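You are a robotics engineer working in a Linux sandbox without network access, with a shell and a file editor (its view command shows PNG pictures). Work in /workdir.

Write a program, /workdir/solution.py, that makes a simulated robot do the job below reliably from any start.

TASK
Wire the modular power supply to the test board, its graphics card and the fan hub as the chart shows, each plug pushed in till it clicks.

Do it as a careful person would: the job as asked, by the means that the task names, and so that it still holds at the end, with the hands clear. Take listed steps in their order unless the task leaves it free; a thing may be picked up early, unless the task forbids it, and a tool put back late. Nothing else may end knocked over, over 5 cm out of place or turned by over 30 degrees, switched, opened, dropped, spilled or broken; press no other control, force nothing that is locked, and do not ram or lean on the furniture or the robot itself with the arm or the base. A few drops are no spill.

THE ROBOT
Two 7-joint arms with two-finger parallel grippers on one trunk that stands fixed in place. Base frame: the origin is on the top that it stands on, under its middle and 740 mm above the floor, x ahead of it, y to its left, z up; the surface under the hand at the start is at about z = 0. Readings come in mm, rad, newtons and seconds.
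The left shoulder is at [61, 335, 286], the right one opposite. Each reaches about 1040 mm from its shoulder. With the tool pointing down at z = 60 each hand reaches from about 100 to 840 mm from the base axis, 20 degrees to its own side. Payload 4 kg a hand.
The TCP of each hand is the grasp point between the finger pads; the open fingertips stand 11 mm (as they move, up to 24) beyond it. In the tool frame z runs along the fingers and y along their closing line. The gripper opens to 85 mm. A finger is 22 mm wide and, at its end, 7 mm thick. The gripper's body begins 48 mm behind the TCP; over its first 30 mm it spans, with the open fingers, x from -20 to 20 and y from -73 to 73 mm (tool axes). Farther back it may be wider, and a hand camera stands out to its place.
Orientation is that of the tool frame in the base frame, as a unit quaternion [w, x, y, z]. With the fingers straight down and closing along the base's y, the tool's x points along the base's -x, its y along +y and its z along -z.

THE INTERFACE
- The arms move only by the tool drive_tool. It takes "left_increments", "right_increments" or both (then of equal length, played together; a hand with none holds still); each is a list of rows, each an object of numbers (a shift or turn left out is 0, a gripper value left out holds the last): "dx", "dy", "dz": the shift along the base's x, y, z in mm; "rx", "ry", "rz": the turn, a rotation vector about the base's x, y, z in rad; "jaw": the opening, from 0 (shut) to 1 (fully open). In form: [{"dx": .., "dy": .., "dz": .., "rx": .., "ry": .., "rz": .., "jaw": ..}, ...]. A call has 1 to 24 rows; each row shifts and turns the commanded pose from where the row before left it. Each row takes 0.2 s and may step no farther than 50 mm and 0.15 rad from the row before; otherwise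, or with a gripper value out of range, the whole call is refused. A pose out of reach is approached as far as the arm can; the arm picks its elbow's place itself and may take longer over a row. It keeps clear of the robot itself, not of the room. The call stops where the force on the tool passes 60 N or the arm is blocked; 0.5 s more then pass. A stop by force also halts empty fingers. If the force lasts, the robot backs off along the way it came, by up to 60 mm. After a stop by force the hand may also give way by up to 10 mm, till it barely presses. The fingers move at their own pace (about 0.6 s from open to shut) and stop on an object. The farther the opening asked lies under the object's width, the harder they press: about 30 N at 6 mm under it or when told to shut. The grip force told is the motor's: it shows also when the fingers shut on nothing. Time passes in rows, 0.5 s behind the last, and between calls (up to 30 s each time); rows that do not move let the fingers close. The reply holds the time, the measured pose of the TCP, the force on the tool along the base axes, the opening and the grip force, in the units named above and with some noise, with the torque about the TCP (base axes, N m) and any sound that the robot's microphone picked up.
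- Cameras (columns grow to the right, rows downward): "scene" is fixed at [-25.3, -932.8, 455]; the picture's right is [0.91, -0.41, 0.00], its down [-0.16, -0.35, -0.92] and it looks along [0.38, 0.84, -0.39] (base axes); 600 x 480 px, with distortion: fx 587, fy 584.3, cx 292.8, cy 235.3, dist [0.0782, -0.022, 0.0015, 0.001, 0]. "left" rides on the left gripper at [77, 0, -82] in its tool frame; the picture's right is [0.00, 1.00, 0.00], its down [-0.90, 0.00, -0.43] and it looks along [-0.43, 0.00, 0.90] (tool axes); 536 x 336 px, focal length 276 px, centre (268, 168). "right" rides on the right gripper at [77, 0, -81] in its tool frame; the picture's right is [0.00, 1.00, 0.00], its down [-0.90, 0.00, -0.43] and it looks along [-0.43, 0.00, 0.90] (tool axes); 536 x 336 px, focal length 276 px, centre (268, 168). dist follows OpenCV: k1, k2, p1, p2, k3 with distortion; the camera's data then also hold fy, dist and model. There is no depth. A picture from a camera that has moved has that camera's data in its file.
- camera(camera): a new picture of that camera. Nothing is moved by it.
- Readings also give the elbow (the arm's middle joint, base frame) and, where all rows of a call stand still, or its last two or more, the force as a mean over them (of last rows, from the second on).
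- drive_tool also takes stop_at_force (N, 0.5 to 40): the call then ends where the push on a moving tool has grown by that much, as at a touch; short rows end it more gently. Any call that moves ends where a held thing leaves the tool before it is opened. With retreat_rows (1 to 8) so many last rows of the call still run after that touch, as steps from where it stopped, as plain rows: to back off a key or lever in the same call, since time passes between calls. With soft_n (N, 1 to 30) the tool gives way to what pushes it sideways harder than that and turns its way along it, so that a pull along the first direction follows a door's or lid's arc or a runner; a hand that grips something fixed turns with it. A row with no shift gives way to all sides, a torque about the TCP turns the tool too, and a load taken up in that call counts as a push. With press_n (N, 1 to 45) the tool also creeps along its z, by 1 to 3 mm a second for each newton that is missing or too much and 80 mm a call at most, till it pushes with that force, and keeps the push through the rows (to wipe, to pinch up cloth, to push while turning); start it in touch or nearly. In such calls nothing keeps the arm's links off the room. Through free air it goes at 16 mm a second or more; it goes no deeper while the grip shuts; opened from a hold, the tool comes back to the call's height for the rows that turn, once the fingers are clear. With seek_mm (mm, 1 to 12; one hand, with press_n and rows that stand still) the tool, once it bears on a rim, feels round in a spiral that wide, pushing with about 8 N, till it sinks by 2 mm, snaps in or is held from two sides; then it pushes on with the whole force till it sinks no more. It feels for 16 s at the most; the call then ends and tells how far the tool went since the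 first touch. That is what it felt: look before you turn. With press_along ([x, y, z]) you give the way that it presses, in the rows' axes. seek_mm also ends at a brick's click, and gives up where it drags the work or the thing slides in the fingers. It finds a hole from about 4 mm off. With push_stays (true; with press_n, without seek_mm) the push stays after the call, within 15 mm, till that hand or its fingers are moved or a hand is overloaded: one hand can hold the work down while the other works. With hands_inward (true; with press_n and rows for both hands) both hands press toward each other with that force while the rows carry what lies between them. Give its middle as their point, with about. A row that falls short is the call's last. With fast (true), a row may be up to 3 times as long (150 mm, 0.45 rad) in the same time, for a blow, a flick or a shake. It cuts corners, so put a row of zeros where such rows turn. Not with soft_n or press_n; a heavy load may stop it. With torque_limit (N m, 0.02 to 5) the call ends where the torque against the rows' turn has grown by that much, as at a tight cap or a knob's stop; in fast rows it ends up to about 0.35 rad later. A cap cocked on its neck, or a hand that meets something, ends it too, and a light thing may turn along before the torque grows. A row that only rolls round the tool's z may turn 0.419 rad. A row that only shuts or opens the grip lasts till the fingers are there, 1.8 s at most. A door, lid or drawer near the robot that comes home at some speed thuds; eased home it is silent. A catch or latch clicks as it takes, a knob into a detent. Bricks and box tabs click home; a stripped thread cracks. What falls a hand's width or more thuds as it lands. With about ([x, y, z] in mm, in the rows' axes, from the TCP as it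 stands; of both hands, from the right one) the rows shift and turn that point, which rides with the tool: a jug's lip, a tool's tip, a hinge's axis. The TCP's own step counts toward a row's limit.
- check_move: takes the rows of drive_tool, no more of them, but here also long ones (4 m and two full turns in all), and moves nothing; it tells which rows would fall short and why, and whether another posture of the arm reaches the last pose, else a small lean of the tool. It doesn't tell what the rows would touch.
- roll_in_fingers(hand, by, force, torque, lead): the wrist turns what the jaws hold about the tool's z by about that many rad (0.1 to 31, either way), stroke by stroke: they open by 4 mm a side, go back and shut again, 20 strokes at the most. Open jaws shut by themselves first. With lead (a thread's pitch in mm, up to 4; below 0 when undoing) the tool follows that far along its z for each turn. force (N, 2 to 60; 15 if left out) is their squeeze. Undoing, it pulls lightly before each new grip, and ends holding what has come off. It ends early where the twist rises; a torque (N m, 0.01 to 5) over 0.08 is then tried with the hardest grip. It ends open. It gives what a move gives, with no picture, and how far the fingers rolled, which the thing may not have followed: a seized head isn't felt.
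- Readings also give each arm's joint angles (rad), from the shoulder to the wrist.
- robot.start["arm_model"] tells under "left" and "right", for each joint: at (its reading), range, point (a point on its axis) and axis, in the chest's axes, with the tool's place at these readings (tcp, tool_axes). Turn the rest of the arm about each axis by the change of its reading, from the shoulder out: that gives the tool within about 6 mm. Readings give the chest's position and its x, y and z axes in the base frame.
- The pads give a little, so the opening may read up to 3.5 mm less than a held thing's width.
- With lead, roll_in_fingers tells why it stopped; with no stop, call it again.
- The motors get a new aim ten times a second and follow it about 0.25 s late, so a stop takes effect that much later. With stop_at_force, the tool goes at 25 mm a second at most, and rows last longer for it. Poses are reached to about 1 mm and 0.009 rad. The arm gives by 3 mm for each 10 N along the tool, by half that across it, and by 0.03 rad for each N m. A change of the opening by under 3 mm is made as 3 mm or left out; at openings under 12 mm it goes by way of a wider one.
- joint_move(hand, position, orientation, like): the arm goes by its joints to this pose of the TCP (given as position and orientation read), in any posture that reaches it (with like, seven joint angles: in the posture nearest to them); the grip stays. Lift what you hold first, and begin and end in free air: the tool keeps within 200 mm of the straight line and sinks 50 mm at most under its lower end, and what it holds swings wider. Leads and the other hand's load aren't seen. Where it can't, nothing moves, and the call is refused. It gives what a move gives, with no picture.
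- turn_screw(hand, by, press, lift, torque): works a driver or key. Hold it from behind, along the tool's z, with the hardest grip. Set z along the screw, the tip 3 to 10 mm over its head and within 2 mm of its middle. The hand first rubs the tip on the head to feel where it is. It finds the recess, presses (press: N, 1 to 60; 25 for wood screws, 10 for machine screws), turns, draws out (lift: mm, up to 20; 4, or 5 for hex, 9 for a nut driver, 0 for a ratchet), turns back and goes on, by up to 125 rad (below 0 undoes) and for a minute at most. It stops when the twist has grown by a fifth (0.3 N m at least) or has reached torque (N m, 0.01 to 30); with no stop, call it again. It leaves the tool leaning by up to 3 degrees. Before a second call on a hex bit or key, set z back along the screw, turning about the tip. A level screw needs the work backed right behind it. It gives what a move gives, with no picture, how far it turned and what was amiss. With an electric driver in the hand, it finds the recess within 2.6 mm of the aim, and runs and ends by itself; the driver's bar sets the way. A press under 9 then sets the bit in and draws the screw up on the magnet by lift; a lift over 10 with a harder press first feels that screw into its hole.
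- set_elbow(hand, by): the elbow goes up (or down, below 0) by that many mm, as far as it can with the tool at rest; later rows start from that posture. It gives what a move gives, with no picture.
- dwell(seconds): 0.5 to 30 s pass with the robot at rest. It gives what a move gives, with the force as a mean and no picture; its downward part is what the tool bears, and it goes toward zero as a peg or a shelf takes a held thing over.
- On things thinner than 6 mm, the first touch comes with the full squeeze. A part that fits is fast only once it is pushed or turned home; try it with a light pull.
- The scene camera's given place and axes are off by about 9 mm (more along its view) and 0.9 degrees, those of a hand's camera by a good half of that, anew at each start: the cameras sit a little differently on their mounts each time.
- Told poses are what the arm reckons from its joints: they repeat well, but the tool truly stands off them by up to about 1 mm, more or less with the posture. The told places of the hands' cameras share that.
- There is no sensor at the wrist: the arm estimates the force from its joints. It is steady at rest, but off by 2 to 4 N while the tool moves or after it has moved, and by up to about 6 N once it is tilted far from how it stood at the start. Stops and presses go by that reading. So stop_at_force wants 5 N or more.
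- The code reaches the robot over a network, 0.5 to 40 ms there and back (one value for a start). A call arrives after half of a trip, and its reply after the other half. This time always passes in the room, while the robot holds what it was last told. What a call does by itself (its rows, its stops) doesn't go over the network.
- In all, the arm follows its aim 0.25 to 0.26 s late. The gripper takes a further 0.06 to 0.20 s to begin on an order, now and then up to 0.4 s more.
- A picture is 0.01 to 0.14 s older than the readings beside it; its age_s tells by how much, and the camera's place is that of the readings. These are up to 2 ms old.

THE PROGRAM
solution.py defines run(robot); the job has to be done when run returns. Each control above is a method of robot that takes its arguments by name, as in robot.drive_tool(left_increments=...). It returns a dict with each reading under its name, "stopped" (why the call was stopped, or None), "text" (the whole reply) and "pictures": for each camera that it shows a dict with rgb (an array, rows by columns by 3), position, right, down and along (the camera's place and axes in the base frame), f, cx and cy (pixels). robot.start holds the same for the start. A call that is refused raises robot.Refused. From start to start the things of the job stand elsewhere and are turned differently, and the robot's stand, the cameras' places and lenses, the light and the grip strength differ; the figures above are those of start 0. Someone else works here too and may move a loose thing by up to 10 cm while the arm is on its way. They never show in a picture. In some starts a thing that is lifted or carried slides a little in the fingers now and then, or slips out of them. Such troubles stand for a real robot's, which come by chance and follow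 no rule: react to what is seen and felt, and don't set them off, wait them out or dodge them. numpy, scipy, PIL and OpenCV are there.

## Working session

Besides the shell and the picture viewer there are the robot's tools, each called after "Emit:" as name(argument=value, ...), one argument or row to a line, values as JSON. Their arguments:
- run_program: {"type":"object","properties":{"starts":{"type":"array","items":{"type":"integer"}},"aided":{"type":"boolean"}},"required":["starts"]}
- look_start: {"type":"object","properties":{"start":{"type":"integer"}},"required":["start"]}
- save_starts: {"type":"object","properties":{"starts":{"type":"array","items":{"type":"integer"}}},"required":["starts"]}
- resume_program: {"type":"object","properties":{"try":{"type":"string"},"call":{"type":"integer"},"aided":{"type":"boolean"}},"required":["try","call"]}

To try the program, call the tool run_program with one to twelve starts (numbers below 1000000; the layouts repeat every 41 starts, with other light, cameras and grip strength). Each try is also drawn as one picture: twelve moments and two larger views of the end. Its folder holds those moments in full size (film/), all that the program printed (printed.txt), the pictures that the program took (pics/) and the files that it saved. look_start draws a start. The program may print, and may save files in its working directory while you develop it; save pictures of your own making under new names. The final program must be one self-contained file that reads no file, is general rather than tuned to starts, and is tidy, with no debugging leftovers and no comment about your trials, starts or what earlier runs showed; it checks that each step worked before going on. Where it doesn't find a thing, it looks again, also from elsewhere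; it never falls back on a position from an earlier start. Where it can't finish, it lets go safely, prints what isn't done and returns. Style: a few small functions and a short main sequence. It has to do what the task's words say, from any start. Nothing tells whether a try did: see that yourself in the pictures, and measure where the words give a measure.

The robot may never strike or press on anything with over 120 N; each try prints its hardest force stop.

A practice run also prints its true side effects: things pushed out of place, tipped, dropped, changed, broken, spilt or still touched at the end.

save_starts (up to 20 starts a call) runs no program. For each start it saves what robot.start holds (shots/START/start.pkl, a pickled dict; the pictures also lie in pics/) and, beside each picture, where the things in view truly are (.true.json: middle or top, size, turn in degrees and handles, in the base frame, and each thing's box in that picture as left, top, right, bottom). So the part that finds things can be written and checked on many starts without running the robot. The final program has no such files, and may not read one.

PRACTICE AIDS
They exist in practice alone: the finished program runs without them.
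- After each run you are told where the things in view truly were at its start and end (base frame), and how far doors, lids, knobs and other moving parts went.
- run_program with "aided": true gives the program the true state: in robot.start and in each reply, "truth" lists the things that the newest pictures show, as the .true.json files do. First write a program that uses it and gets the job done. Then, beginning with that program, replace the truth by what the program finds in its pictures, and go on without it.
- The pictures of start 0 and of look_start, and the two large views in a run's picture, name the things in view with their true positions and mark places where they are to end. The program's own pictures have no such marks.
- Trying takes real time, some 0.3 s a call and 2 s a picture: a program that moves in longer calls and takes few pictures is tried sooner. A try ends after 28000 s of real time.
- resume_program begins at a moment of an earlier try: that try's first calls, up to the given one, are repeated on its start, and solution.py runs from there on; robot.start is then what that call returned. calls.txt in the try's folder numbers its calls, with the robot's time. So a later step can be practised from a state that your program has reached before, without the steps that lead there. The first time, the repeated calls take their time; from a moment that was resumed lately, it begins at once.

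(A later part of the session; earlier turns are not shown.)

```bash
cd /workdir && wc -l p*.py dbg.py lib.py && cat b.sh mk.sh && cat p1_head.py p2_arm.py
```

```text
   79 p1_head.py
  190 p2_arm.py
  178 p3_vision.py
   71 p4_things.py
  101 p5_cell.py
   77 p6_plugs.py
  158 p7_plan.py
  167 p8_act.py
   65 dbg.py
   67 lib.py
 1153 total
./mk.sh p1_head.py p2_arm.py p3_vision.py p4_things.py p5_cell.py p6_plugs.py p7_plan.py p8_act.py "$@" dbg.py
#!/bin/bash
cat "$@" > solution.py
"""Wires the modular power supply to the test board, its graphics card and the fan hub.

Lengths are in mm. A plug's frame has x along its nose, z towards its latch and its origin on the front of its body.
A socket's frame is that of the plug seated in it.
"""
import itertools
from contextlib import suppress
from types import SimpleNamespace as Record

import cv2
import numpy as np
from numpy.linalg import inv, norm
from scipy.optimize import least_squares
from scipy.spatial.transform import Rotation as Rot

random = np.random.default_rng(0)


class Trouble(Exception):
    """A step did not work out."""


# ---------------------------------------------------------------- geometry

def turn(axes, *degrees):
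    angles = np.stack(np.broadcast_arrays(*degrees), -1)
    return Rot.from_euler(axes, angles.reshape(-1, len(axes)), degrees=True).as_matrix().reshape(*angles.shape[:-1], 3, 3)


def pose(place=(0, 0, 0), axes=np.eye(3)):
    place, axes = np.asarray(place, float), np.asarray(axes)
    T = np.zeros(np.broadcast_shapes(place.shape[:-1], axes.shape[:-2]) + (4, 4))
    T[..., :3, :3], T[..., :3, 3], T[..., 3, 3] = axes, place, 1
    return T


def apply(T, points):
    """Points (n, 3) carried by one pose or by a stack of poses."""
    points = np.asarray(points, float)
    return points @ np.swapaxes(T[..., :3, :3], -1, -2) + (T[..., :3, 3] if points.ndim == 1 else T[..., None, :3, 3])


def unit(v):
    return v / (norm(v, axis=-1, keepdims=True) + 1e-9)


def raised(T, by):
    return pose([0, 0, by]) @ T


def change(A, B):
    """Shift and rotation vector from pose A to pose B."""
    return B[:3, 3] - A[:3, 3], Rot.from_matrix(B[:3, :3] @ A[:3, :3].T).as_rotvec()


def between(*poses):
    """Poses in short steps from the first pose (left out) through the others."""
    path = []
    for A, B in zip(poses, poses[1:]):
        move, spin = change(A, B)
        n = int(max(1, np.ceil(norm(move) / 130), np.ceil(norm(spin) / 0.6)))
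        path += [pose(A[:3, 3] + move * k / n, Rot.from_rotvec(spin * k / n).as_matrix() @ A[:3, :3]) for k in range(1, n + 1)]
    return path


def box_gap(points, low, high):
    """Signed distance from points to a box."""
    out = np.maximum(low - points, points - high)
    return norm(np.maximum(out, 0), axis=-1) + np.minimum(out.max(-1), 0)



def angle(A, B):
    """The angles between the axes of poses, in rad."""
    return np.arccos(np.clip(((A[..., :3, :3] * B[..., :3, :3]).sum((-1, -2)) - 1) / 2, -1, 1))


def ahead(by):
    return pose([by, 0, 0])


# ---------------------------------------------------------------- arms

LIMITS = np.array([[-3.05, 3.05], [-2.19, 2.19], [-3.05, 3.05], [0.04, 2.53], [-3.05, 3.05], [-2.04, 2.04], [-3.05, 3.05]])
UPPER, FORE, HAND = 421.0, 314.5, 309.5
HAND_BALLS = np.array([[0, 0, -70, 25], [0, 48, -66, 20], [0, -48, -66, 20], [0, 32, -34, 17], [0, -32, -34, 17], [0, 0, -110, 40],
                       [0, 0, -160, 46], [0, 0, -230, 46], [0, 0, -310, 55], [83, 0, -94, 20], [55, 25, -160, 22], [55, -25, -160, 22]], float)
RADII = np.r_[55, 55, 60, 70, 50, 45, HAND_BALLS[:, 3]]
FINGERTIPS = np.array([[0, 46, 8], [0, -46, 8], [0, 0, 20]], float)
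BLOCKED = 100


def tip(width):
    """How far the fingertips stand beyond the TCP at an opening."""
    return 11.1 + 0.93 * (np.sqrt(57.15 ** 2 - (width / 2 - 4.8) ** 2) - 43)


def crowding(gaps, wanted):
    """A cost for gaps that are smaller than wanted, and a far higher one for overlaps."""
    return 6 * np.clip(1 - gaps / wanted, 0, 1) ** 2 + BLOCKED * (gaps < 0) * (1 - gaps / 20)


class Arm:
    def __init__(self, cell, name):
        self.cell, self.name = cell, name
        self.side = 1 if name == 'left' else -1
        self.shoulder = np.array([60., 330 * self.side, 286])
        self.signs = np.array([-self.side, 1, self.side, 1, self.side, 1, self.side])
        self.lens, self.tint, self.rest = inv(self.tool) @ told(cell.last['pictures'][name]), np.zeros(2), self.joints

    def read(self, what):
        return np.array(self.cell.last[f'{self.name}_{what}'], float)

    @property
    def tool(self):
        return pose(self.read('position'), Rot.from_quat(np.roll(self.read('orientation'), -1)).as_matrix())

    @property
    def joints(self):
        return self.read('joint angles')

    @property
    def other(self):
        return self.cell.right if self.side > 0 else self.cell.left

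    def forward(self, q):
        """Tool poses and the middles of the balls that stand for the arm, at joint angles (n, 7)."""
        q = np.atleast_2d(q) * self.signs
        upper = Rot.from_euler('ZYZ', q[:, :3]).as_matrix()
        fore = upper @ Rot.from_euler('Y', q[:, 3:4]).as_matrix()
        hand = fore @ Rot.from_euler('ZYZ', q[:, 4:]).as_matrix() * [-1, -1, 1]
        elbow = self.shoulder + UPPER * upper[:, :, 2]
        T = pose(elbow + FORE * fore[:, :, 2] + HAND * hand[:, :, 2], hand)
        links = [self.shoulder + k * UPPER * upper[:, :, 2] for k in (0.3, 0.55, 0.8, 1)] + [elbow + k * FORE * fore[:, :, 2] for k in (0.3, 0.65)]
        return T, np.concatenate([np.stack(links, 1), apply(T, HAND_BALLS[:, :3])], 1)

    def postures(self, T):
        """Joint angles that put the tool at T, for many places of the elbow; stretched out where T is too far."""
        wrist = apply(T, [0, 0, -HAND])
        way, reach = unit(wrist - self.shoulder), np.clip(norm(wrist - self.shoulder), 150, UPPER + FORE - 0.01)
        near = (UPPER ** 2 - FORE ** 2 + reach ** 2) / (2 * reach)
        up, swing = unit([0, 0, 1.] - way * way[2]), np.radians(np.arange(-80, 81, 8))[:, None]
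        elbow = near * way + np.sqrt(max(UPPER ** 2 - near ** 2, 1)) * (np.cos(swing) * up + np.sin(swing) * np.cross(way, up))
        upper, fore = unit(elbow), unit(reach * way - elbow)
        hinge = unit(np.cross(upper, fore))
        first = Rot.from_matrix(np.stack([np.cross(hinge, upper), hinge, upper], -1)).as_euler('ZYZ')
        last = Rot.from_matrix(np.stack([np.cross(hinge, fore), hinge, fore], 1) @ T[:3, :3] * [-1, -1, 1]).as_euler('ZYZ')
        bend = np.arccos(np.clip((upper * fore).sum(1), -1, 1))
        both = lambda angles: (angles, angles * [1, -1, 1] + [np.pi, 0, np.pi])
        q = np.vstack([np.c_[a, bend, b] for a in both(first) for b in both(last)]) * self.signs
        return (q + np.pi) % (2 * np.pi) - np.pi

    def cost(self, q, others=None):
        """How badly postures near the joints' limits, the things around and the other arm (at joint angles `others`)."""
        balls = self.forward(q)[1]
        room = np.minimum(q - LIMITS[:, 0], LIMITS[:, 1] - q)
        cost = crowding(room - 0.06, 0.25).sum(1) + BLOCKED * (q[:, 3] < 0.3) + (707 - balls[:, 3, 2]) / 400
        gaps = self.cell.clearance(balls)
        gaps[:, 5:] = np.minimum(gaps[:, 5:], box_gap(balls[:, 5:], self.shoulder - [20, 20, 286], self.shoulder + 20) - 45)
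        there = self.other.forward(self.other.joints if others is None else others)[1][0]
        gaps = np.minimum(gaps, (norm(balls[:, :, None] - there, axis=-1) - RADII).min(2)) - RADII
        return cost + crowding(gaps, np.where(RADII > 44, 60, 20)).sum(1)

    def roughly(self, poses):
        """A quick stand-in for the cost of many tool poses that leaves the arm's postures out."""
        balls = apply(poses, HAND_BALLS[:, :3])
        way = balls[:, 8] - self.shoulder
        return (crowding(230 - np.abs(norm(way, axis=1) - 490), 60) + crowding(self.cell.clearance(balls) - HAND_BALLS[:, 3], 20).sum(1)
                + 4 * np.clip(-(unit(unit(way) - [0, 0, 1.5]) * poses[:, :3, 2]).sum(1), 0, 1))

    def plan(self, path, start=None, others=(None,)):
        """The cheapest chain of postures along tool poses, running on from the joint angles `start` if given.

        `others` tells where the other arm stands at each pose; its last entry holds for the remaining ones."""
        last, total, trail = (self.joints if start is None else start)[None], np.zeros(1), []
        for k, T in enumerate(path):
            q = self.postures(T)
            jump = np.abs(q[:, None] - last[None])
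            through = total + 0.3 * (jump ** 2).sum(2) + (0 if start is None and not trail else BLOCKED * (jump.max(2) > 1.3))
            trail.append((q, through.argmin(1)))
            cost = self.cost(q, others[min(k, len(others) - 1)])
            total, last = through.min(1) + np.where(cost < BLOCKED, cost / np.sqrt(len(path)), cost), q
        k, chain = total.argmin(), []
        for q, back in reversed(trail):
            chain.insert(0, q[k])
            k = back[k]
        return total.min(), chain

    def move_joints(self, T, q):
        try:
            reply = self.cell.call('joint_move', hand=self.name, position=T[:3, 3].tolist(), like=q.tolist(),
                                   orientation=np.roll(Rot.from_matrix(T[:3, :3]).as_quat(), 1).tolist())
        except Trouble:
            if norm(change(self.tool, T)[0]) > 200:
                raise
            reply = self.shift(T)
        if reply['stopped']:
            raise Trouble(reply['stopped'])

    def follow(self, *goals, then=()):
        """Moves the tool along straight lines through the goals, in postures from which the poses `then` can follow."""
        path = between(self.tool, *goals)
        cost, chain = self.plan(path + list(then), self.joints)
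        if cost >= BLOCKED:
            raise Trouble(f'no free way for the {self.name} arm')
        for T, q in zip(path, chain):
            self.move_joints(T, q)

    def reach(self, goal, q):
        """Brings the empty hand to a goal and posture by any free way."""
        def costs(postures):
            tips = self.cell.clearance(apply(self.forward(postures)[0], FINGERTIPS)).min(1)
            return self.cost(postures) + 20 * np.clip(1 - tips / 110, 0, 2) ** 2 + BLOCKED * (tips < 10)
        way, share = np.linspace(self.joints, q, 4), np.linspace(0, 1, 14)[1:, None, None]
        ends = costs(way[[0, 3]]).max()
        for tries, doubt in enumerate((0.1, 0.4, 0.3, 0.15, 0.8, 0.5, 0.3, 0.2, 1.2, 0.8, 0.5, 0.3, 0.2, 0.1)):
            ways = way + random.normal(size=(50, 4, 7)) * np.linspace(0, doubt, 50)[:, None, None] * [[0], [1], [1], [0]]
            legs = np.diff(ways, axis=1)
            along = costs((ways[:, None, :-1] + legs[:, None] * share).reshape(-1, 7)).reshape(len(ways), -1)
            best = np.argmin(along.mean(1) + along.max(1) / 4 + 2 * norm(legs, axis=2).sum(1))
            way = ways[best]
            if along[best].max() < ends + 4 + 3 * tries:
                break
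        else:
            raise Trouble(f'no free way for the {self.name} arm')
        straight = np.abs(way - np.linspace(way[0], q, 4)).max() < 0.1
        for a, b in itertools.pairwise(way[[0, 3]] if straight else way):
            for step in np.linspace(a, b, int(np.abs(b - a).max() / 0.7) + 2)[1:]:
                self.move_joints(goal if np.allclose(step, q) else self.forward(step)[0][0], step)

    def retire(self):
        if np.abs(self.joints - self.rest).max() > 0.25:
            self.reach(self.forward(self.rest)[0][0], self.rest)

    def drive(self, rows, **options):
        return self.cell.call('drive_tool', **{self.name + '_increments': rows}, **options)

    def shift(self, goal, step=25., **options):
        """A short straight move."""
        move, spin = change(self.tool, goal)
        n = int(np.clip(np.ceil(max(norm(move) / step, norm(spin) / 0.1)), 1, 24))
        return self.drive([dict(zip(('dx', 'dy', 'dz', 'rx', 'ry', 'rz'), (np.r_[move, spin] / n).tolist()))] * n, **options)

    def jaws(self, width):
        self.drive([{'jaw': float(np.clip(width / 85, 0, 1))}])
        return float(self.read('width'))

    def see(self):
        picture = self.cell.robot.camera(camera=self.name)['pictures'][self.name]
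        return View(picture, self.tool @ self.lens, self.tint, self.cell.known())

    def look(self, target, distance, way, unlike=()):
        """Takes a picture of a point from about that distance and direction, and from elsewhere than the views `unlike`."""
        n, way = 1500, unit(np.array(way, float))
        ways = unit(way + random.normal(size=(n, 3)) * np.linspace(0, 0.7, n)[:, None])
        eyes = target + ways * distance * random.uniform(1, 1.3, (n, 1))
        right = unit(np.cross(random.normal(size=(n, 3)), ways))
        poses = pose(eyes, np.stack([right, np.cross(right, ways), -ways], -1) @ turn('x', -6)) @ inv(self.lens)
        costs = 10 * norm(ways - way, axis=1) + 10 * norm(eyes - target, axis=1) / distance + norm(poses - self.tool, axis=1)[:, :2].sum(1)
        costs += BLOCKED * (self.cell.clearance(apply(poses, FINGERTIPS)).min(1) < 35) + 30 * self.cell.hidden(target, eyes, self.other)
        for view in unlike:
            costs += 20 * np.clip(1 - norm(ways - unit(view.camera[:3, 3] - target), axis=1) / 0.7, 0, 1)
        options = [(costs[k], poses[k], *self.plan([poses[k]])) for k in np.argsort(costs + self.roughly(poses))[:50]]
        for cost, T, effort, (q,) in sorted(options, key=lambda option: option[0] + option[2])[:4]:
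            if cost + effort < BLOCKED:
                with suppress(Trouble):
                    self.reach(T, q)
                    return self.see()
        raise Trouble(f'the {self.name} hand cannot look there')
```

```bash
cd /workdir && cat p3_vision.py p4_things.py
```

```text
# ---------------------------------------------------------------- seeing

# Log ratios red/green and blue/green and log brightness, each against the mat: means, then spreads.
COLOURS = {'black': ([0.3, -0.1, -1.1], [0.13, 0.08, 0.35]), 'blue': ([-0.08, 0.43, -0.8], [0.16, 0.12, 0.4]),
           'white': ([0.3, -0.16, 0.15], [0.09, 0.06, 0.3]), 'red': ([1.35, -0.1, -1.1], [0.3, 0.13, 0.45]),
           'yellow': ([0.55, -0.8, -0.2], [0.15, 0.25, 0.45]), 'green': ([-0.05, -0.5, -0.4], [0.15, 0.13, 0.35]),
           'mat': ([0, 0, -0.2], [0.05, 0.04, 0.4]), 'wire': None, 'any': ([0, 0, 0], [9, 9, 9])}


def box(colour, x, y, z):
    return Record(colour=colour, low=np.array([min(x), min(y), min(z)], float), high=np.array([max(x), max(y), max(z)], float))


def ray_hits(origin, ways, part):
    """How many times its own length each ray goes till it enters a box; infinite where it misses."""
    ways = 1 / (ways + np.float32(1e-9))
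    a, b = (part.low - origin).astype('f') * ways, (part.high - origin).astype('f') * ways
    near, far = np.minimum(a, b), np.maximum(a, b)
    near, far = np.maximum(np.maximum(near[..., 0], near[..., 1]), near[..., 2]), np.minimum(np.minimum(far[..., 0], far[..., 1]), far[..., 2])
    return np.where((near < far) & (near > 0), near, np.inf)


class Shape:
    """A thing made of boxes, sampled along the rims of its faces and all over them."""

    def __init__(self, parts, step):
        self.parts, self.colours = parts, sorted({part.colour for part in parts})
        rows = []
        for part, (k, i, j), side in itertools.product(parts, ((0, 1, 2), (1, 2, 0), (2, 0, 1)), (0, 1)):
            size, e = part.high - part.low, np.eye(3)
            corner, normal = part.low + side * size * e[k], (2 * side - 1) * e[k]
            spread = lambda axis, gap: (np.arange(n := int(np.ceil(size[axis] / gap))) + 0.5)[:, None] / n * size * e[axis]
            tail = lambda along, area: [*along, *normal, area, self.colours.index(part.colour)]
            for a, b in ((i, j), (j, i)):
                line = spread(a, step)
                rows += [[*(corner + p + end * size * e[b]), *tail(size * e[a] / len(line), 0)] for p in line for end in (0, 1)]
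            if part.colour != 'any':
                grid = (spread(i, 1.3 * step)[:, None] + spread(j, 1.3 * step)).reshape(-1, 3)
                rows += [[*(corner + p), *tail([0, 0, 0], size[i] * size[j] / len(grid))] for p in grid]
        rows = np.array(rows, 'f')
        rows = rows[np.all([box_gap(rows[:, :3] + 0.1 * rows[:, 6:9], part.low, part.high) > -0.01 for part in parts], 0)]
        self.points, self.along, self.normals, self.areas, self.layers = rows[:, :3], rows[:, 3:6], rows[:, 6:9], rows[:, 9], rows[:, 10]
        self.middle = self.points.mean(0)

    def facing(self, eyes):
        """How squarely each sample is seen from each eye; zero where it is turned away or hidden."""
        ways = (self.points - eyes[:, None]).astype('f')
        clear = np.all([ray_hits(eyes[:, None], ways, part) > 0.999 for part in self.parts], 0)
        return np.maximum(-(unit(ways) * self.normals).sum(-1), 0) * clear


class View:
    """A picture, ready for shapes to be held against it. `known` lists the poses and boxes of what else is in it."""

    def __init__(self, picture, camera, tint, known=()):
        self.camera, self.focus, self.centre, self.picture, self.maps = camera, picture['f'], (picture['cx'], picture['cy']), picture, (None,)
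        image = cv2.GaussianBlur(picture['rgb'].astype('f'), (0, 0), 0.7)
        self.tones = tones(image) - np.r_[tint, 0].astype('f')
        mat = norm(self.tones[..., :2], axis=-1) < 0.1
        self.tones[..., 2] -= np.median(self.tones[..., 2][mat]) if mat.mean() > 0.04 else np.percentile(self.tones[..., 2], 75)
        dx, dy = cv2.Scharr(image, -1, 1, 0) / 32, cv2.Scharr(image, -1, 0, 1) / 32
        edges = np.dstack([(dy * dy - dx * dx).mean(2), -2 * (dx * dy).mean(2)])
        self.edges = edges / (cv2.dilate(norm(edges, axis=2), np.ones((5, 5))) + (1 + 0.015 * image.mean(2)) ** 2)[..., None]
        v, u = np.mgrid[0.5:mat.shape[0]:2, 0.5:mat.shape[1]:2]
        rays = np.dstack([(u - self.centre[0]) / self.focus, (v - self.centre[1]) / self.focus, np.ones_like(u)]) @ camera[:3, :3].T
        depth, behind = np.full(u.shape, 1e4, 'f'), np.full(u.shape, -1, np.int8)
        for T, parts in known:
            eye, ways = apply(inv(T), camera[:3, 3]), (rays @ T[:3, :3]).astype('f')
            for part in parts:
                hits = ray_hits(eye, ways, part)
                behind[hits < depth] = list(COLOURS).index(part.colour)
                depth = np.minimum(depth, hits)
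        self.depth, self.behind = (grid.repeat(2, 0).repeat(2, 1) for grid in (depth, behind))

    def evidence(self, colour):
        """From -1 to 1, how much each pixel speaks for a new thing of that colour. A known thing that may look so explains it away."""
        if colour == 'wire':
            return -self.evidence('mat') * (self.behind < 0)
        mean, spread = np.array(COLOURS[colour], 'f')
        likeness = np.tanh(2 - (self.tones - mean) ** 2 @ spread ** -2 / 3)
        explained = np.isin(self.behind, [list(COLOURS).index(name) for name in (colour, 'any')])
        return np.where(explained, np.minimum(likeness, 0), likeness)

    def glance(self, colour, points, blur):
        """The evidence for a colour around points, and which of them are in sight."""
        x, y, z = apply(inv(self.camera), points).T
        u, v = (np.round(k / np.maximum(z, 1) * self.focus + centre).astype(int) for k, centre in zip((x, y), self.centre))
        inside = (u >= 0) & (u < self.depth.shape[1]) & (v >= 0) & (v < self.depth.shape[0]) & (z > 1)
        seen = self.layers([colour], round(blur * self.focus / np.median(z[inside]) if inside.any() else 0, 1))[v * inside, u * inside]
        return seen[:, 2], inside & (z < seen[:, 3] + 3)

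    def layers(self, colours, blur):
        """Blurred maps of edges, colour and depth, one under the other for the colours."""
        if self.maps[0] != (colours, blur):
            soft = lambda image: cv2.GaussianBlur(image, (0, 0), blur) if blur else image
            edges = soft(self.edges) * np.float32(np.hypot(1, blur))
            self.maps = (colours, blur), np.vstack([np.dstack([edges, soft(self.evidence(colour)), self.depth]) for colour in colours])
        return self.maps[1]

    def score(self, shape, poses, blur):
        """How well the shape matches at groups of near poses (groups, n, 4, 4): by edges, by colour, and the most these could be."""
        local = (inv(self.camera) @ poses).astype('f')
        facing = shape.facing(inv(local[:, 0])[:, :3, 3])
        used = facing.any(0) | (np.arange(len(shape.areas)) == 0)
        facing, areas, layers = facing[:, None, used], shape.areas[used], shape.layers[used]
        x, y, z = np.moveaxis(local[..., :3, :3] @ shape.points[used].T + local[..., :3, 3:], 2, 0)
        tx, ty, tz = np.moveaxis(local[..., :3, :3] @ shape.along[used].T, 2, 0)
        far = np.median(z)
        z = np.maximum(z, 1)
        x, y = x / z, y / z
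        tx, ty = tx - x * tz, ty - y * tz
        u, v = x * self.focus + self.centre[0], y * self.focus + self.centre[1]
        height, width = self.depth.shape
        pixels = round(2 * blur * self.focus / max(far, 60)) / 2
        maps = self.layers(shape.colours, pixels)
        seen = cv2.remap(maps, u.reshape(-1, len(areas)), (v + layers * height).reshape(-1, len(areas)), cv2.INTER_LINEAR).reshape(*u.shape, 4)
        shown = (u > 0) & (u < width - 1) & (v > 0) & (v < height - 1) & (z < seen[..., 3] + 3)
        length = np.sqrt(tx * tx + ty * ty) + np.float32(1e-6)
        rims, faces = shown * np.minimum(5 * facing, 1), shown * facing * areas
        return np.stack([(rims * (seen[..., 0] * (tx * tx - ty * ty) + seen[..., 1] * 2 * tx * ty) / length).sum(-1), (faces * seen[..., 2]).sum(-1),
                         (rims * length).sum(-1), faces.sum(-1)])


def told(picture):
    return pose(picture['position'], np.stack([picture[k] for k in ('right', 'down', 'along')], 1))


def tones(image):
    red, green, blue = np.moveaxis(np.log(image + np.float32(6)), -1, 0)
    return np.dstack([red - green, blue - green, green])


def mat_tint(rgb):
    """The commonest colour in a picture of the mat."""
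    ratios = tones(cv2.blur(rgb.astype('f'), (5, 5)))[..., :2].reshape(-1, 2)[::7]
    ratios = ratios[ratios[:, 1] - ratios[:, 0] > np.median(ratios[:, 1] - ratios[:, 0])]
    return np.median(ratios, 0)


def nudge(steps, pivot):
    """Poses that shift by steps[..., :3] and turn by steps[..., 3:] degrees about a pivot."""
    axes = Rot.from_rotvec(steps[..., 3:].reshape(-1, 3), degrees=True).as_matrix().reshape(*steps.shape[:-1], 3, 3)
    return pose(steps[..., :3] + pivot - axes @ pivot, axes)


def fit(shape, views, seeds, spread, blurs, penalty=lambda poses: 0, most=16, keep=1):
    """Climbs from seed poses to those where the shape matches best, by ever smaller random steps, one round for each blur."""
    seeds, spread = np.reshape(seeds, (-1, 4, 4)), np.array(spread, float)
    worth = lambda poses, blur: np.tensordot([1, COLOUR_WEIGHT, 0, 0], sum(view.score(shape, poses, blur) for view in views), 1) - penalty(poses)
    counts = np.geomspace(min(len(seeds), most), min(keep, len(seeds)), len(blurs)).round().astype(int)
    for blur, count in zip(blurs, counts):
        if count < len(seeds):
            seeds = seeds[np.argsort(-worth(seeds[:, None], blur)[:, 0])[:count]]
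        steps = random.normal(size=(count, int(np.clip(400 / count, 12, 60)), 6)) * spread * (blur + 0.15)
        steps = np.concatenate([0 * steps[:, :1], steps, -steps], 1)
        ranks = np.argsort(np.argsort(-worth(seeds[:, None] @ nudge(steps, shape.middle), blur)))
        weights = 0.6 ** (ranks * 25 / steps.shape[1])
        seeds = seeds @ nudge((weights[..., None] * steps).sum(1) / weights.sum(1)[:, None], shape.middle)
    worths = worth(seeds[:, None], 0)[:, 0]
    return seeds[np.argsort(-worths)], np.sort(worths)[::-1]


COLOUR_WEIGHT = 0.15


def fading(first, rounds):
    return np.geomspace(first + 0.1, 0.1, rounds) - 0.1


def straying(expected, spread):
    """A penalty on poses for lying off an expected one, whose doubt is `spread` (mm and degrees along its axes)."""
    def penalty(poses):
        off = inv(expected) @ poses
        spin = Rot.from_matrix(off[..., :3, :3].reshape(-1, 3, 3)).as_rotvec(degrees=True).reshape(*off.shape[:-2], 3)
        return ((np.concatenate([off[..., :3, 3], spin], -1) / spread) ** 2).sum(-1)
    return penalty


# ---------------------------------------------------------------- the things of the job

WIDTH = {'black': 52.4, 'blue': 22.6, 'white': 18.8, 'red': 14.6}
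LEAD = {'black': 335, 'blue': 335, 'white': 430, 'red': 430}
NOSE = {'black': 3.9, 'blue': 2.2, 'white': 3.9, 'red': 3.9}


def span(half):
    return -half, half


def pads(width):
    return [box('any', span(11), side * (width / 2 + np.array(layer)), (tip(width) - 37.2, tip(width)))
            for side in (-1, 1) for layer in ((0.15, 1.6), (1.6, 6.75))]


def hand_parts(width):
    links = [box('any', span(x), (side * width / 2, side * (width / 2 + y)), (-60, tip(width) - z))
             for side in (-1, 1) for x, y, z in ((8, 15, 8), (14, 24, 37))]
    return pads(width) + links + [box('any', span(14), span(73), (-80, -32)), box('any', span(40), span(45), (-300, -75))]


def plug_parts(colour):
    half = WIDTH[colour] / 2
    return [box(colour, (-13, 0), span(half), span(5)), box(colour, (0, 9.5), span(half - 1.4), span(NOSE[colour])),
            box(colour, (-14, 6), span(3), (5, 9)), box('wire', (-34, -13), span(2), span(2))]


def socket_parts(colour):
    half, high = WIDTH[colour] / 2 + 0.5, NOSE[colour] + 1.8
    return [box(colour, (0, 13), span(half), span(high)), box('any', (-0.05, 0), span(half - 1.5), span(high - 1.5)),
            box('yellow', (1.5, 4.1), span(3.1), (high, high + 1.4))]


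def carried(T, parts):
    """Boxes moved by a pose that turns by right angles only."""
    return [box(part.colour, *apply(T, [part.low, part.high]).T) for part in parts]


def upright(x, y, z, lug):
    return pose([x, y, z], turn('ZY', lug, 90))


# Each fixture with its place on the bench, as seen from the power supply; its largest parts come first.
FIXTURES = {
    'power supply': Record(
        place=pose([0, 0, 0]),
        sockets={'black': pose([-83.3, 35.3, 30]), 'blue': pose([-83.3, -40.8, 30]), 'white': pose([-83.3, 35.3, 63.8]), 'red': pose([-83.3, -40.8, 63.8])},
        parts=[box('black', span(70), span(74.5), (0, 85))]),
    'test board': Record(
        place=pose([-151, 215.5, 0]),
        sockets={'black': upright(36, -76.3, 32.5, -90), 'white': upright(101, 44.5, 32.5, 0), 'red': upright(-59.5, -60.6, 116.5, 180)},
        parts=[box('white', span(127.5), span(101.6), (0, 8)), box('black', span(114), span(88), (8, 19.5)), box('black', (-70, -53), (-80.5, 60), (26, 103.4)),
               box('any', (-34, 98), (-45.4, -41.6), (19.5, 51.5)), box('black', (-5, 65), (-28, 42), (19.5, 58.6)), box('any', (-53, -51), (-80.5, 95), (19.5, 104.6)),
               box('any', (-72, -52), (95, 96.5), (19.5, 105)), box('any', (-20, 60), (68, 96), (19.5, 50)), box('white', (85, 100), (72, 92), (19.5, 46))]),
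    'fan hub': Record(
        place=pose([-241, 0, 0]),
        sockets={'blue': upright(6, 0, 26, 0)},
        parts=[box('black', span(21.2), span(35.2), (0, 12)), box('green', span(19), span(33), (12, 13)), box('white', span(11.5), span(57.5), (0, 2))]
        + [box('white', (-15.3, -10.9), (y - 5, y + 5), (13, 18.6)) for y in (-24, -8, 8, 24)]),
}
BENCH = [part for fixture in FIXTURES.values() for part in carried(fixture.place, fixture.parts[:3])]
for fixture in FIXTURES.values():
    fixture.parts += [part for colour, T in fixture.sockets.items() for part in carried(T, socket_parts(colour))]
WALLS = [box('any', (230, 400), span(2000), (0, 2000)), box('any', span(2000), (730, 900), (0, 2000))]
CHART, CHART_LEAN = [box('any', (0, 100), span(235), (0, 305))], pose(axes=turn('y', 29))
CHART_FOOT = [box('white', (0, 14), span(210), (0, 0.5)), box('mat', (-14, 0), span(210), (0, 0.4))]
UNSEEN = [box('any', (120, 800), span(800), (0, 125)), box('any', (400, 800), (-150, 800), (0, 270)), box('any', (590, 800), span(800), (0, 2000)),
          box('any', span(800), (480, 800), (0, 2000))]
```

```bash
cd /workdir && cat p5_cell.py p6_plugs.py
```

```text
# ---------------------------------------------------------------- the work cell

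UP = (0, 0, 1)


class Cell:
    """The robot and what it knows of the things around it."""

    def __init__(self, robot):
        self.robot, self.last, self.things = robot, robot.start, {'unseen': (pose(), UNSEEN)}
        self.seated, self.sounds = {}, []
        self.left, self.right = self.arms = Arm(self, 'left'), Arm(self, 'right')

    def call(self, what, **arguments):
        try:
            self.last = getattr(self.robot, what)(**arguments)
        except self.robot.Refused as reason:
            raise Trouble(f'a move was refused: {reason}')
        self.sounds.append(str(self.last.get('heard', '')))
        return self.last

    def heard(self, sound):
        return any(sound in sounds for sounds in self.sounds)

    def known(self, arms=None):
        hands = [(arm.tool, hand_parts(arm.read('width'))) for arm in arms or self.arms]
        return [thing for name, thing in self.things.items() if name != 'unseen'] + hands

    def clearance(self, points):
        """The distance from points to the table, the things on it and the robot's mast."""
        x, y, z = np.moveaxis(points, -1, 0)
        mast = np.stack([40 - 0.35 * (np.clip(z, 100, 700) - 100), 0 * y, np.minimum(z, 700)], -1)
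        gaps = np.minimum(z, norm(points - mast, axis=-1) - 45)
        for T, parts in self.things.values():
            gaps = np.minimum(gaps, parts_gap(points @ inv(T)[:3, :3].T + inv(T)[:3, 3], parts))
        return gaps

    def hidden(self, point, eyes, arm):
        """From which eyes a known thing or the arm's hand covers the point."""
        ways = (eyes - point).astype('f')
        return np.any([ray_hits(apply(inv(T), point), ways @ T[:3, :3], part) < 1 for T, parts in self.known([arm]) for part in parts], 0)

    def socket(self, fixture, colour):
        return self.things[fixture][0] @ FIXTURES[fixture].sockets[colour]


def parts_gap(points, parts):
    low, high = np.array([(part.low, part.high) for part in parts], 'f').transpose(1, 2, 0)
    out = [np.maximum(low[k] - points[..., k, None].astype('f'), points[..., k, None].astype('f') - high[k]) for k in range(3)]
    return (np.sqrt(sum(np.maximum(k, 0) ** 2 for k in out)) + np.minimum(np.maximum(np.maximum(out[0], out[1]), out[2]), 0)).min(-1)


def quality(shape, views, T):
    """The shares of a shape's edges and colours that the views bear out."""
    edges, colours, rims, faces = sum(view.score(shape, T[None, None], 0) for view in views).ravel()
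    return edges / (rims + 20), colours / (faces + 20)


def calibrate(arm, targets):
    """Takes pictures from above, and finds from them the colour of the mat and, by the fingers, how the camera truly sits."""
    shots = [(arm.look(np.array(target), 400, UP), arm.tool) for target in targets]
    arm.tint = np.median([mat_tint(view.picture['rgb']) for view, _ in shots], 0)
    seeds = nudge(random.normal(size=(400, 6)) * [4, 4, 6, 0, 0, 0], np.zeros(3))
    fingers, _ = fit(Shape(pads(arm.read('width')), 2), [View(view.picture, arm.lens, arm.tint) for view, _ in shots], seeds,
                     [1, 1, 1, 0.2, 0.2, 0.2], fading(1.5, 24), straying(pose(), [6, 6, 6, 0.4, 0.4, 0.4]))
    arm.lens = inv(fingers[0]) @ arm.lens
    return [View(view.picture, tool @ arm.lens, arm.tint, [(tool, hand_parts(85))]) for view, tool in shots]


def survey(cell):
    """Finds the fixtures and the chart from above, and gives each arm a place to wait at."""
    views = [view for arm in cell.arms for view in calibrate(arm, [(300, 130 * arm.side, 0), (380, 220 * arm.side, 0), (300, 330 * arm.side, 0)])]
    shape, grid = Shape(BENCH, 20), np.mgrid[280:700:25, -400:150:25, 0:1].reshape(3, -1).T
    bench = fit(shape, views, pose(grid), [1, 1, 0, 0, 0, 0.3], fading(12, 12), most=4)[0][0]
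    print('bench', six(bench), np.round(quality(shape, views, bench), 2))  # dbg
    if quality(shape, views, bench)[1] < 0.2:
        raise Trouble('the power supply and the test board were not found')
    seeds = bench @ nudge(random.uniform(-1, 1, (1500, 6)) * [60, 70, 0, 0, 0, 12] + [0, 305, 0, 0, 0, 0], np.zeros(3))
    chart = fit(Shape(CHART_FOOT, 8), views, seeds, [1, 3, 0, 0, 0, 0.4], fading(6, 12), most=6)[0][0]
    cell.things = {name: (bench @ fixture.place, fixture.parts) for name, fixture in FIXTURES.items()}
    cell.things.update(chart=(chart @ CHART_LEAN, CHART), walls=(bench, WALLS))
    for arm in cell.arms:
        waits = [arm.plan([pose([260, y * arm.side, 340], turn('ZY', 0, 180))]) for y in (300, 350, 400)]
        arm.rest = min(waits, key=lambda wait: wait[0])[1][0]
        arm.retire()


def measure_fixture(arm, name, socket):
    """Looks at a fixture from close by a socket and corrects its pose."""
    T, parts = arm.cell.things[name]
    shape, way = Shape(parts, 2 if name == 'fan hub' else 5), unit(UP - 1.3 * socket[:3, 0])
    views = [arm.look(socket[:3, 3], 170, way + [0, side, 0]) for side in (-0.35, 0.35)]
    for view in views:
        view.behind[:] = -1
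        view.depth[view.depth > 135] = 1e4
    seeds = T @ nudge(random.normal(size=(100, 6)) * [4, 4, 0, 0, 0, 0.5], np.zeros(3))
    found = fit(shape, views, seeds, [1, 1, 0, 0, 0, 0.3], fading(2, 14), straying(T, [4, 4, 1, 1, 1, 0.4]), most=4)[0][0]
    print(' fixture', name, six(found), six(inv(T) @ found), np.round(quality(shape, views, found), 2))  # dbg
    arm.cell.things[name] = found, parts


# ---------------------------------------------------------------- finding plugs

PLUGS = {colour: Shape(plug_parts(colour), 2 if colour != 'black' else 2.5) for colour in WIDTH}
HEART = np.array([-3., 0, 1])


def spots(cell, colour, views, low, high, step):
    """The points between two corners at which the views agree best on a lump of a plug's colour."""
    points = np.mgrid[tuple(slice(a, b, step) for a, b in zip(low, high))].reshape(3, -1).T.astype(float)
    evidence, seen = np.array([view.glance(colour, points, 4.5) for view in views]).transpose(1, 0, 2)
    votes = ((evidence + 1) * seen).sum(0) / np.maximum(seen.sum(0), 2) - 0.004 * points[:, 2]
    best = np.argsort(-votes)[:3000]
    best = best[(votes[best] > 0.6) & (cell.clearance(points[best]) > 1)]
    found = []
    while len(best) and len(found) < 6:
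        near = norm(points[best] - points[best[0]], axis=1) < 14 + WIDTH[colour] / 2
        top = best[near & (votes[best] > votes[best[0]] - 0.2)]
        found.append(points[top].mean(0))
        best = best[~near]
    return found


def fit_plug(colour, views, spot):
    """The pose of the plug at a spot, however it lies, and by how much that beats the plug turned over or round."""
    shape, n = PLUGS[colour], 1500
    axes = np.concatenate([Rot.random(n // 2, random).as_matrix(), turn('ZYX', *(random.normal(size=(3, n // 2)) * [[500], [10], [20]]))])
    seeds = pose(spot + random.normal(size=(n, 3)) * 2, axes) @ pose(-HEART)
    sunk = lambda poses: 3 * np.minimum(apply(poses, [[0, 0, 0], [-30, 0, 0], [9, 0, 0]])[..., 2] - 2.5, 0).min(-1) ** 2
    spread = [1, 1, 1, 4, 4, 2 + 30 / WIDTH[colour]]
    best = fit(shape, views, seeds, spread, fading(2.2, 10), sunk, most=40, keep=4)[0][0]
    flips = [nudge(np.array([0, 0, 0, roll, 0, 0.]), np.zeros(3)) @ pose([-3.5 * (end > 0), 0, 0], turn('z', end)) for roll in (0, 90, 180, 270) for end in (0, 180)]
    poses, worths = fit(shape, views, best @ flips, spread, fading(1.2, 14), sunk, keep=8)
    rivals = [worth for T, worth in zip(poses, worths) if norm(change(T, poses[0])[1]) > 0.6]
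    return poses[0], 1 - max(rivals, default=0) / max(worths[0], 1)


def plugs_near(arm, colour, spot):
    """Looks closely at a spot. Returns the poses of the plugs there and the views."""
    views, found = [arm.look(spot, 165, (-0.3, 0.3 * arm.side, 1))], []
    views.append(arm.look(spot, 165, UP, views))
    for point in spots(arm.cell, colour, views, np.maximum(spot - [80, 80, 40], [-1e3, -1e3, 4]), spot + [80, 80, 30], 3)[:3]:
        P, lead = fit_plug(colour, views, point)
        edges, colours = quality(PLUGS[colour], views, P)
        note('plug', colour, P, round(lead, 2), round(edges, 2), round(colours, 2))  # dbg
        if edges > 0.15 and colours > 0.45 and all(norm(change(P, other)[0]) > 12 for other in found):
            found.append(P)
    return found, views


def find_plugs(cell, colour, near):
    """Searches for loose plugs of a colour, around a point first and then over the whole table."""
    views = []
    for middle in (near, near + random.normal(size=3) * [60, 60, 0], (300, -330, 0), (300, 330, 0), (330, 0, 0)):
        arm = cell.left if middle[1] > 0 else cell.right
        arm.other.retire()
        views = views[-4:] + [arm.look(np.array(middle), 370, (0, 0.3 * side, 1)) for side in (arm.side, -arm.side)]
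        for spot in spots(cell, colour, views, (90, -650, 6), (640, 650, 130), 5)[:2]:
            note('spot', colour, pose(spot))  # dbg
            with suppress(Trouble):
                arm = cell.left if spot[1] > 0 else cell.right
                arm.other.retire()
                found, close = plugs_near(arm, colour, spot)
                if found:
                    return found, close
    raise Trouble(f'no loose {colour} plug was found')


def refit(colour, views, P, doubt):
    """The pose of a plug that is expected at P, give or take `doubt`."""
    shape, doubt = PLUGS[colour], np.array(doubt, float)
    seeds = P @ nudge(random.normal(size=(300, 6)) * doubt * np.linspace(0, 1.5, 300)[:, None], HEART)
    found = fit(shape, views, seeds, np.minimum(doubt, [1, 1, 1, 4, 4, 3]), fading(1.2, 14), straying(P, doubt), most=8)[0][0]
    edges, colours = quality(shape, views, found)
    note('refit', colour, found, six(inv(P) @ found), round(edges, 2), round(colours, 2))  # dbg
    return found, edges > 0.12 and colours > 0
```

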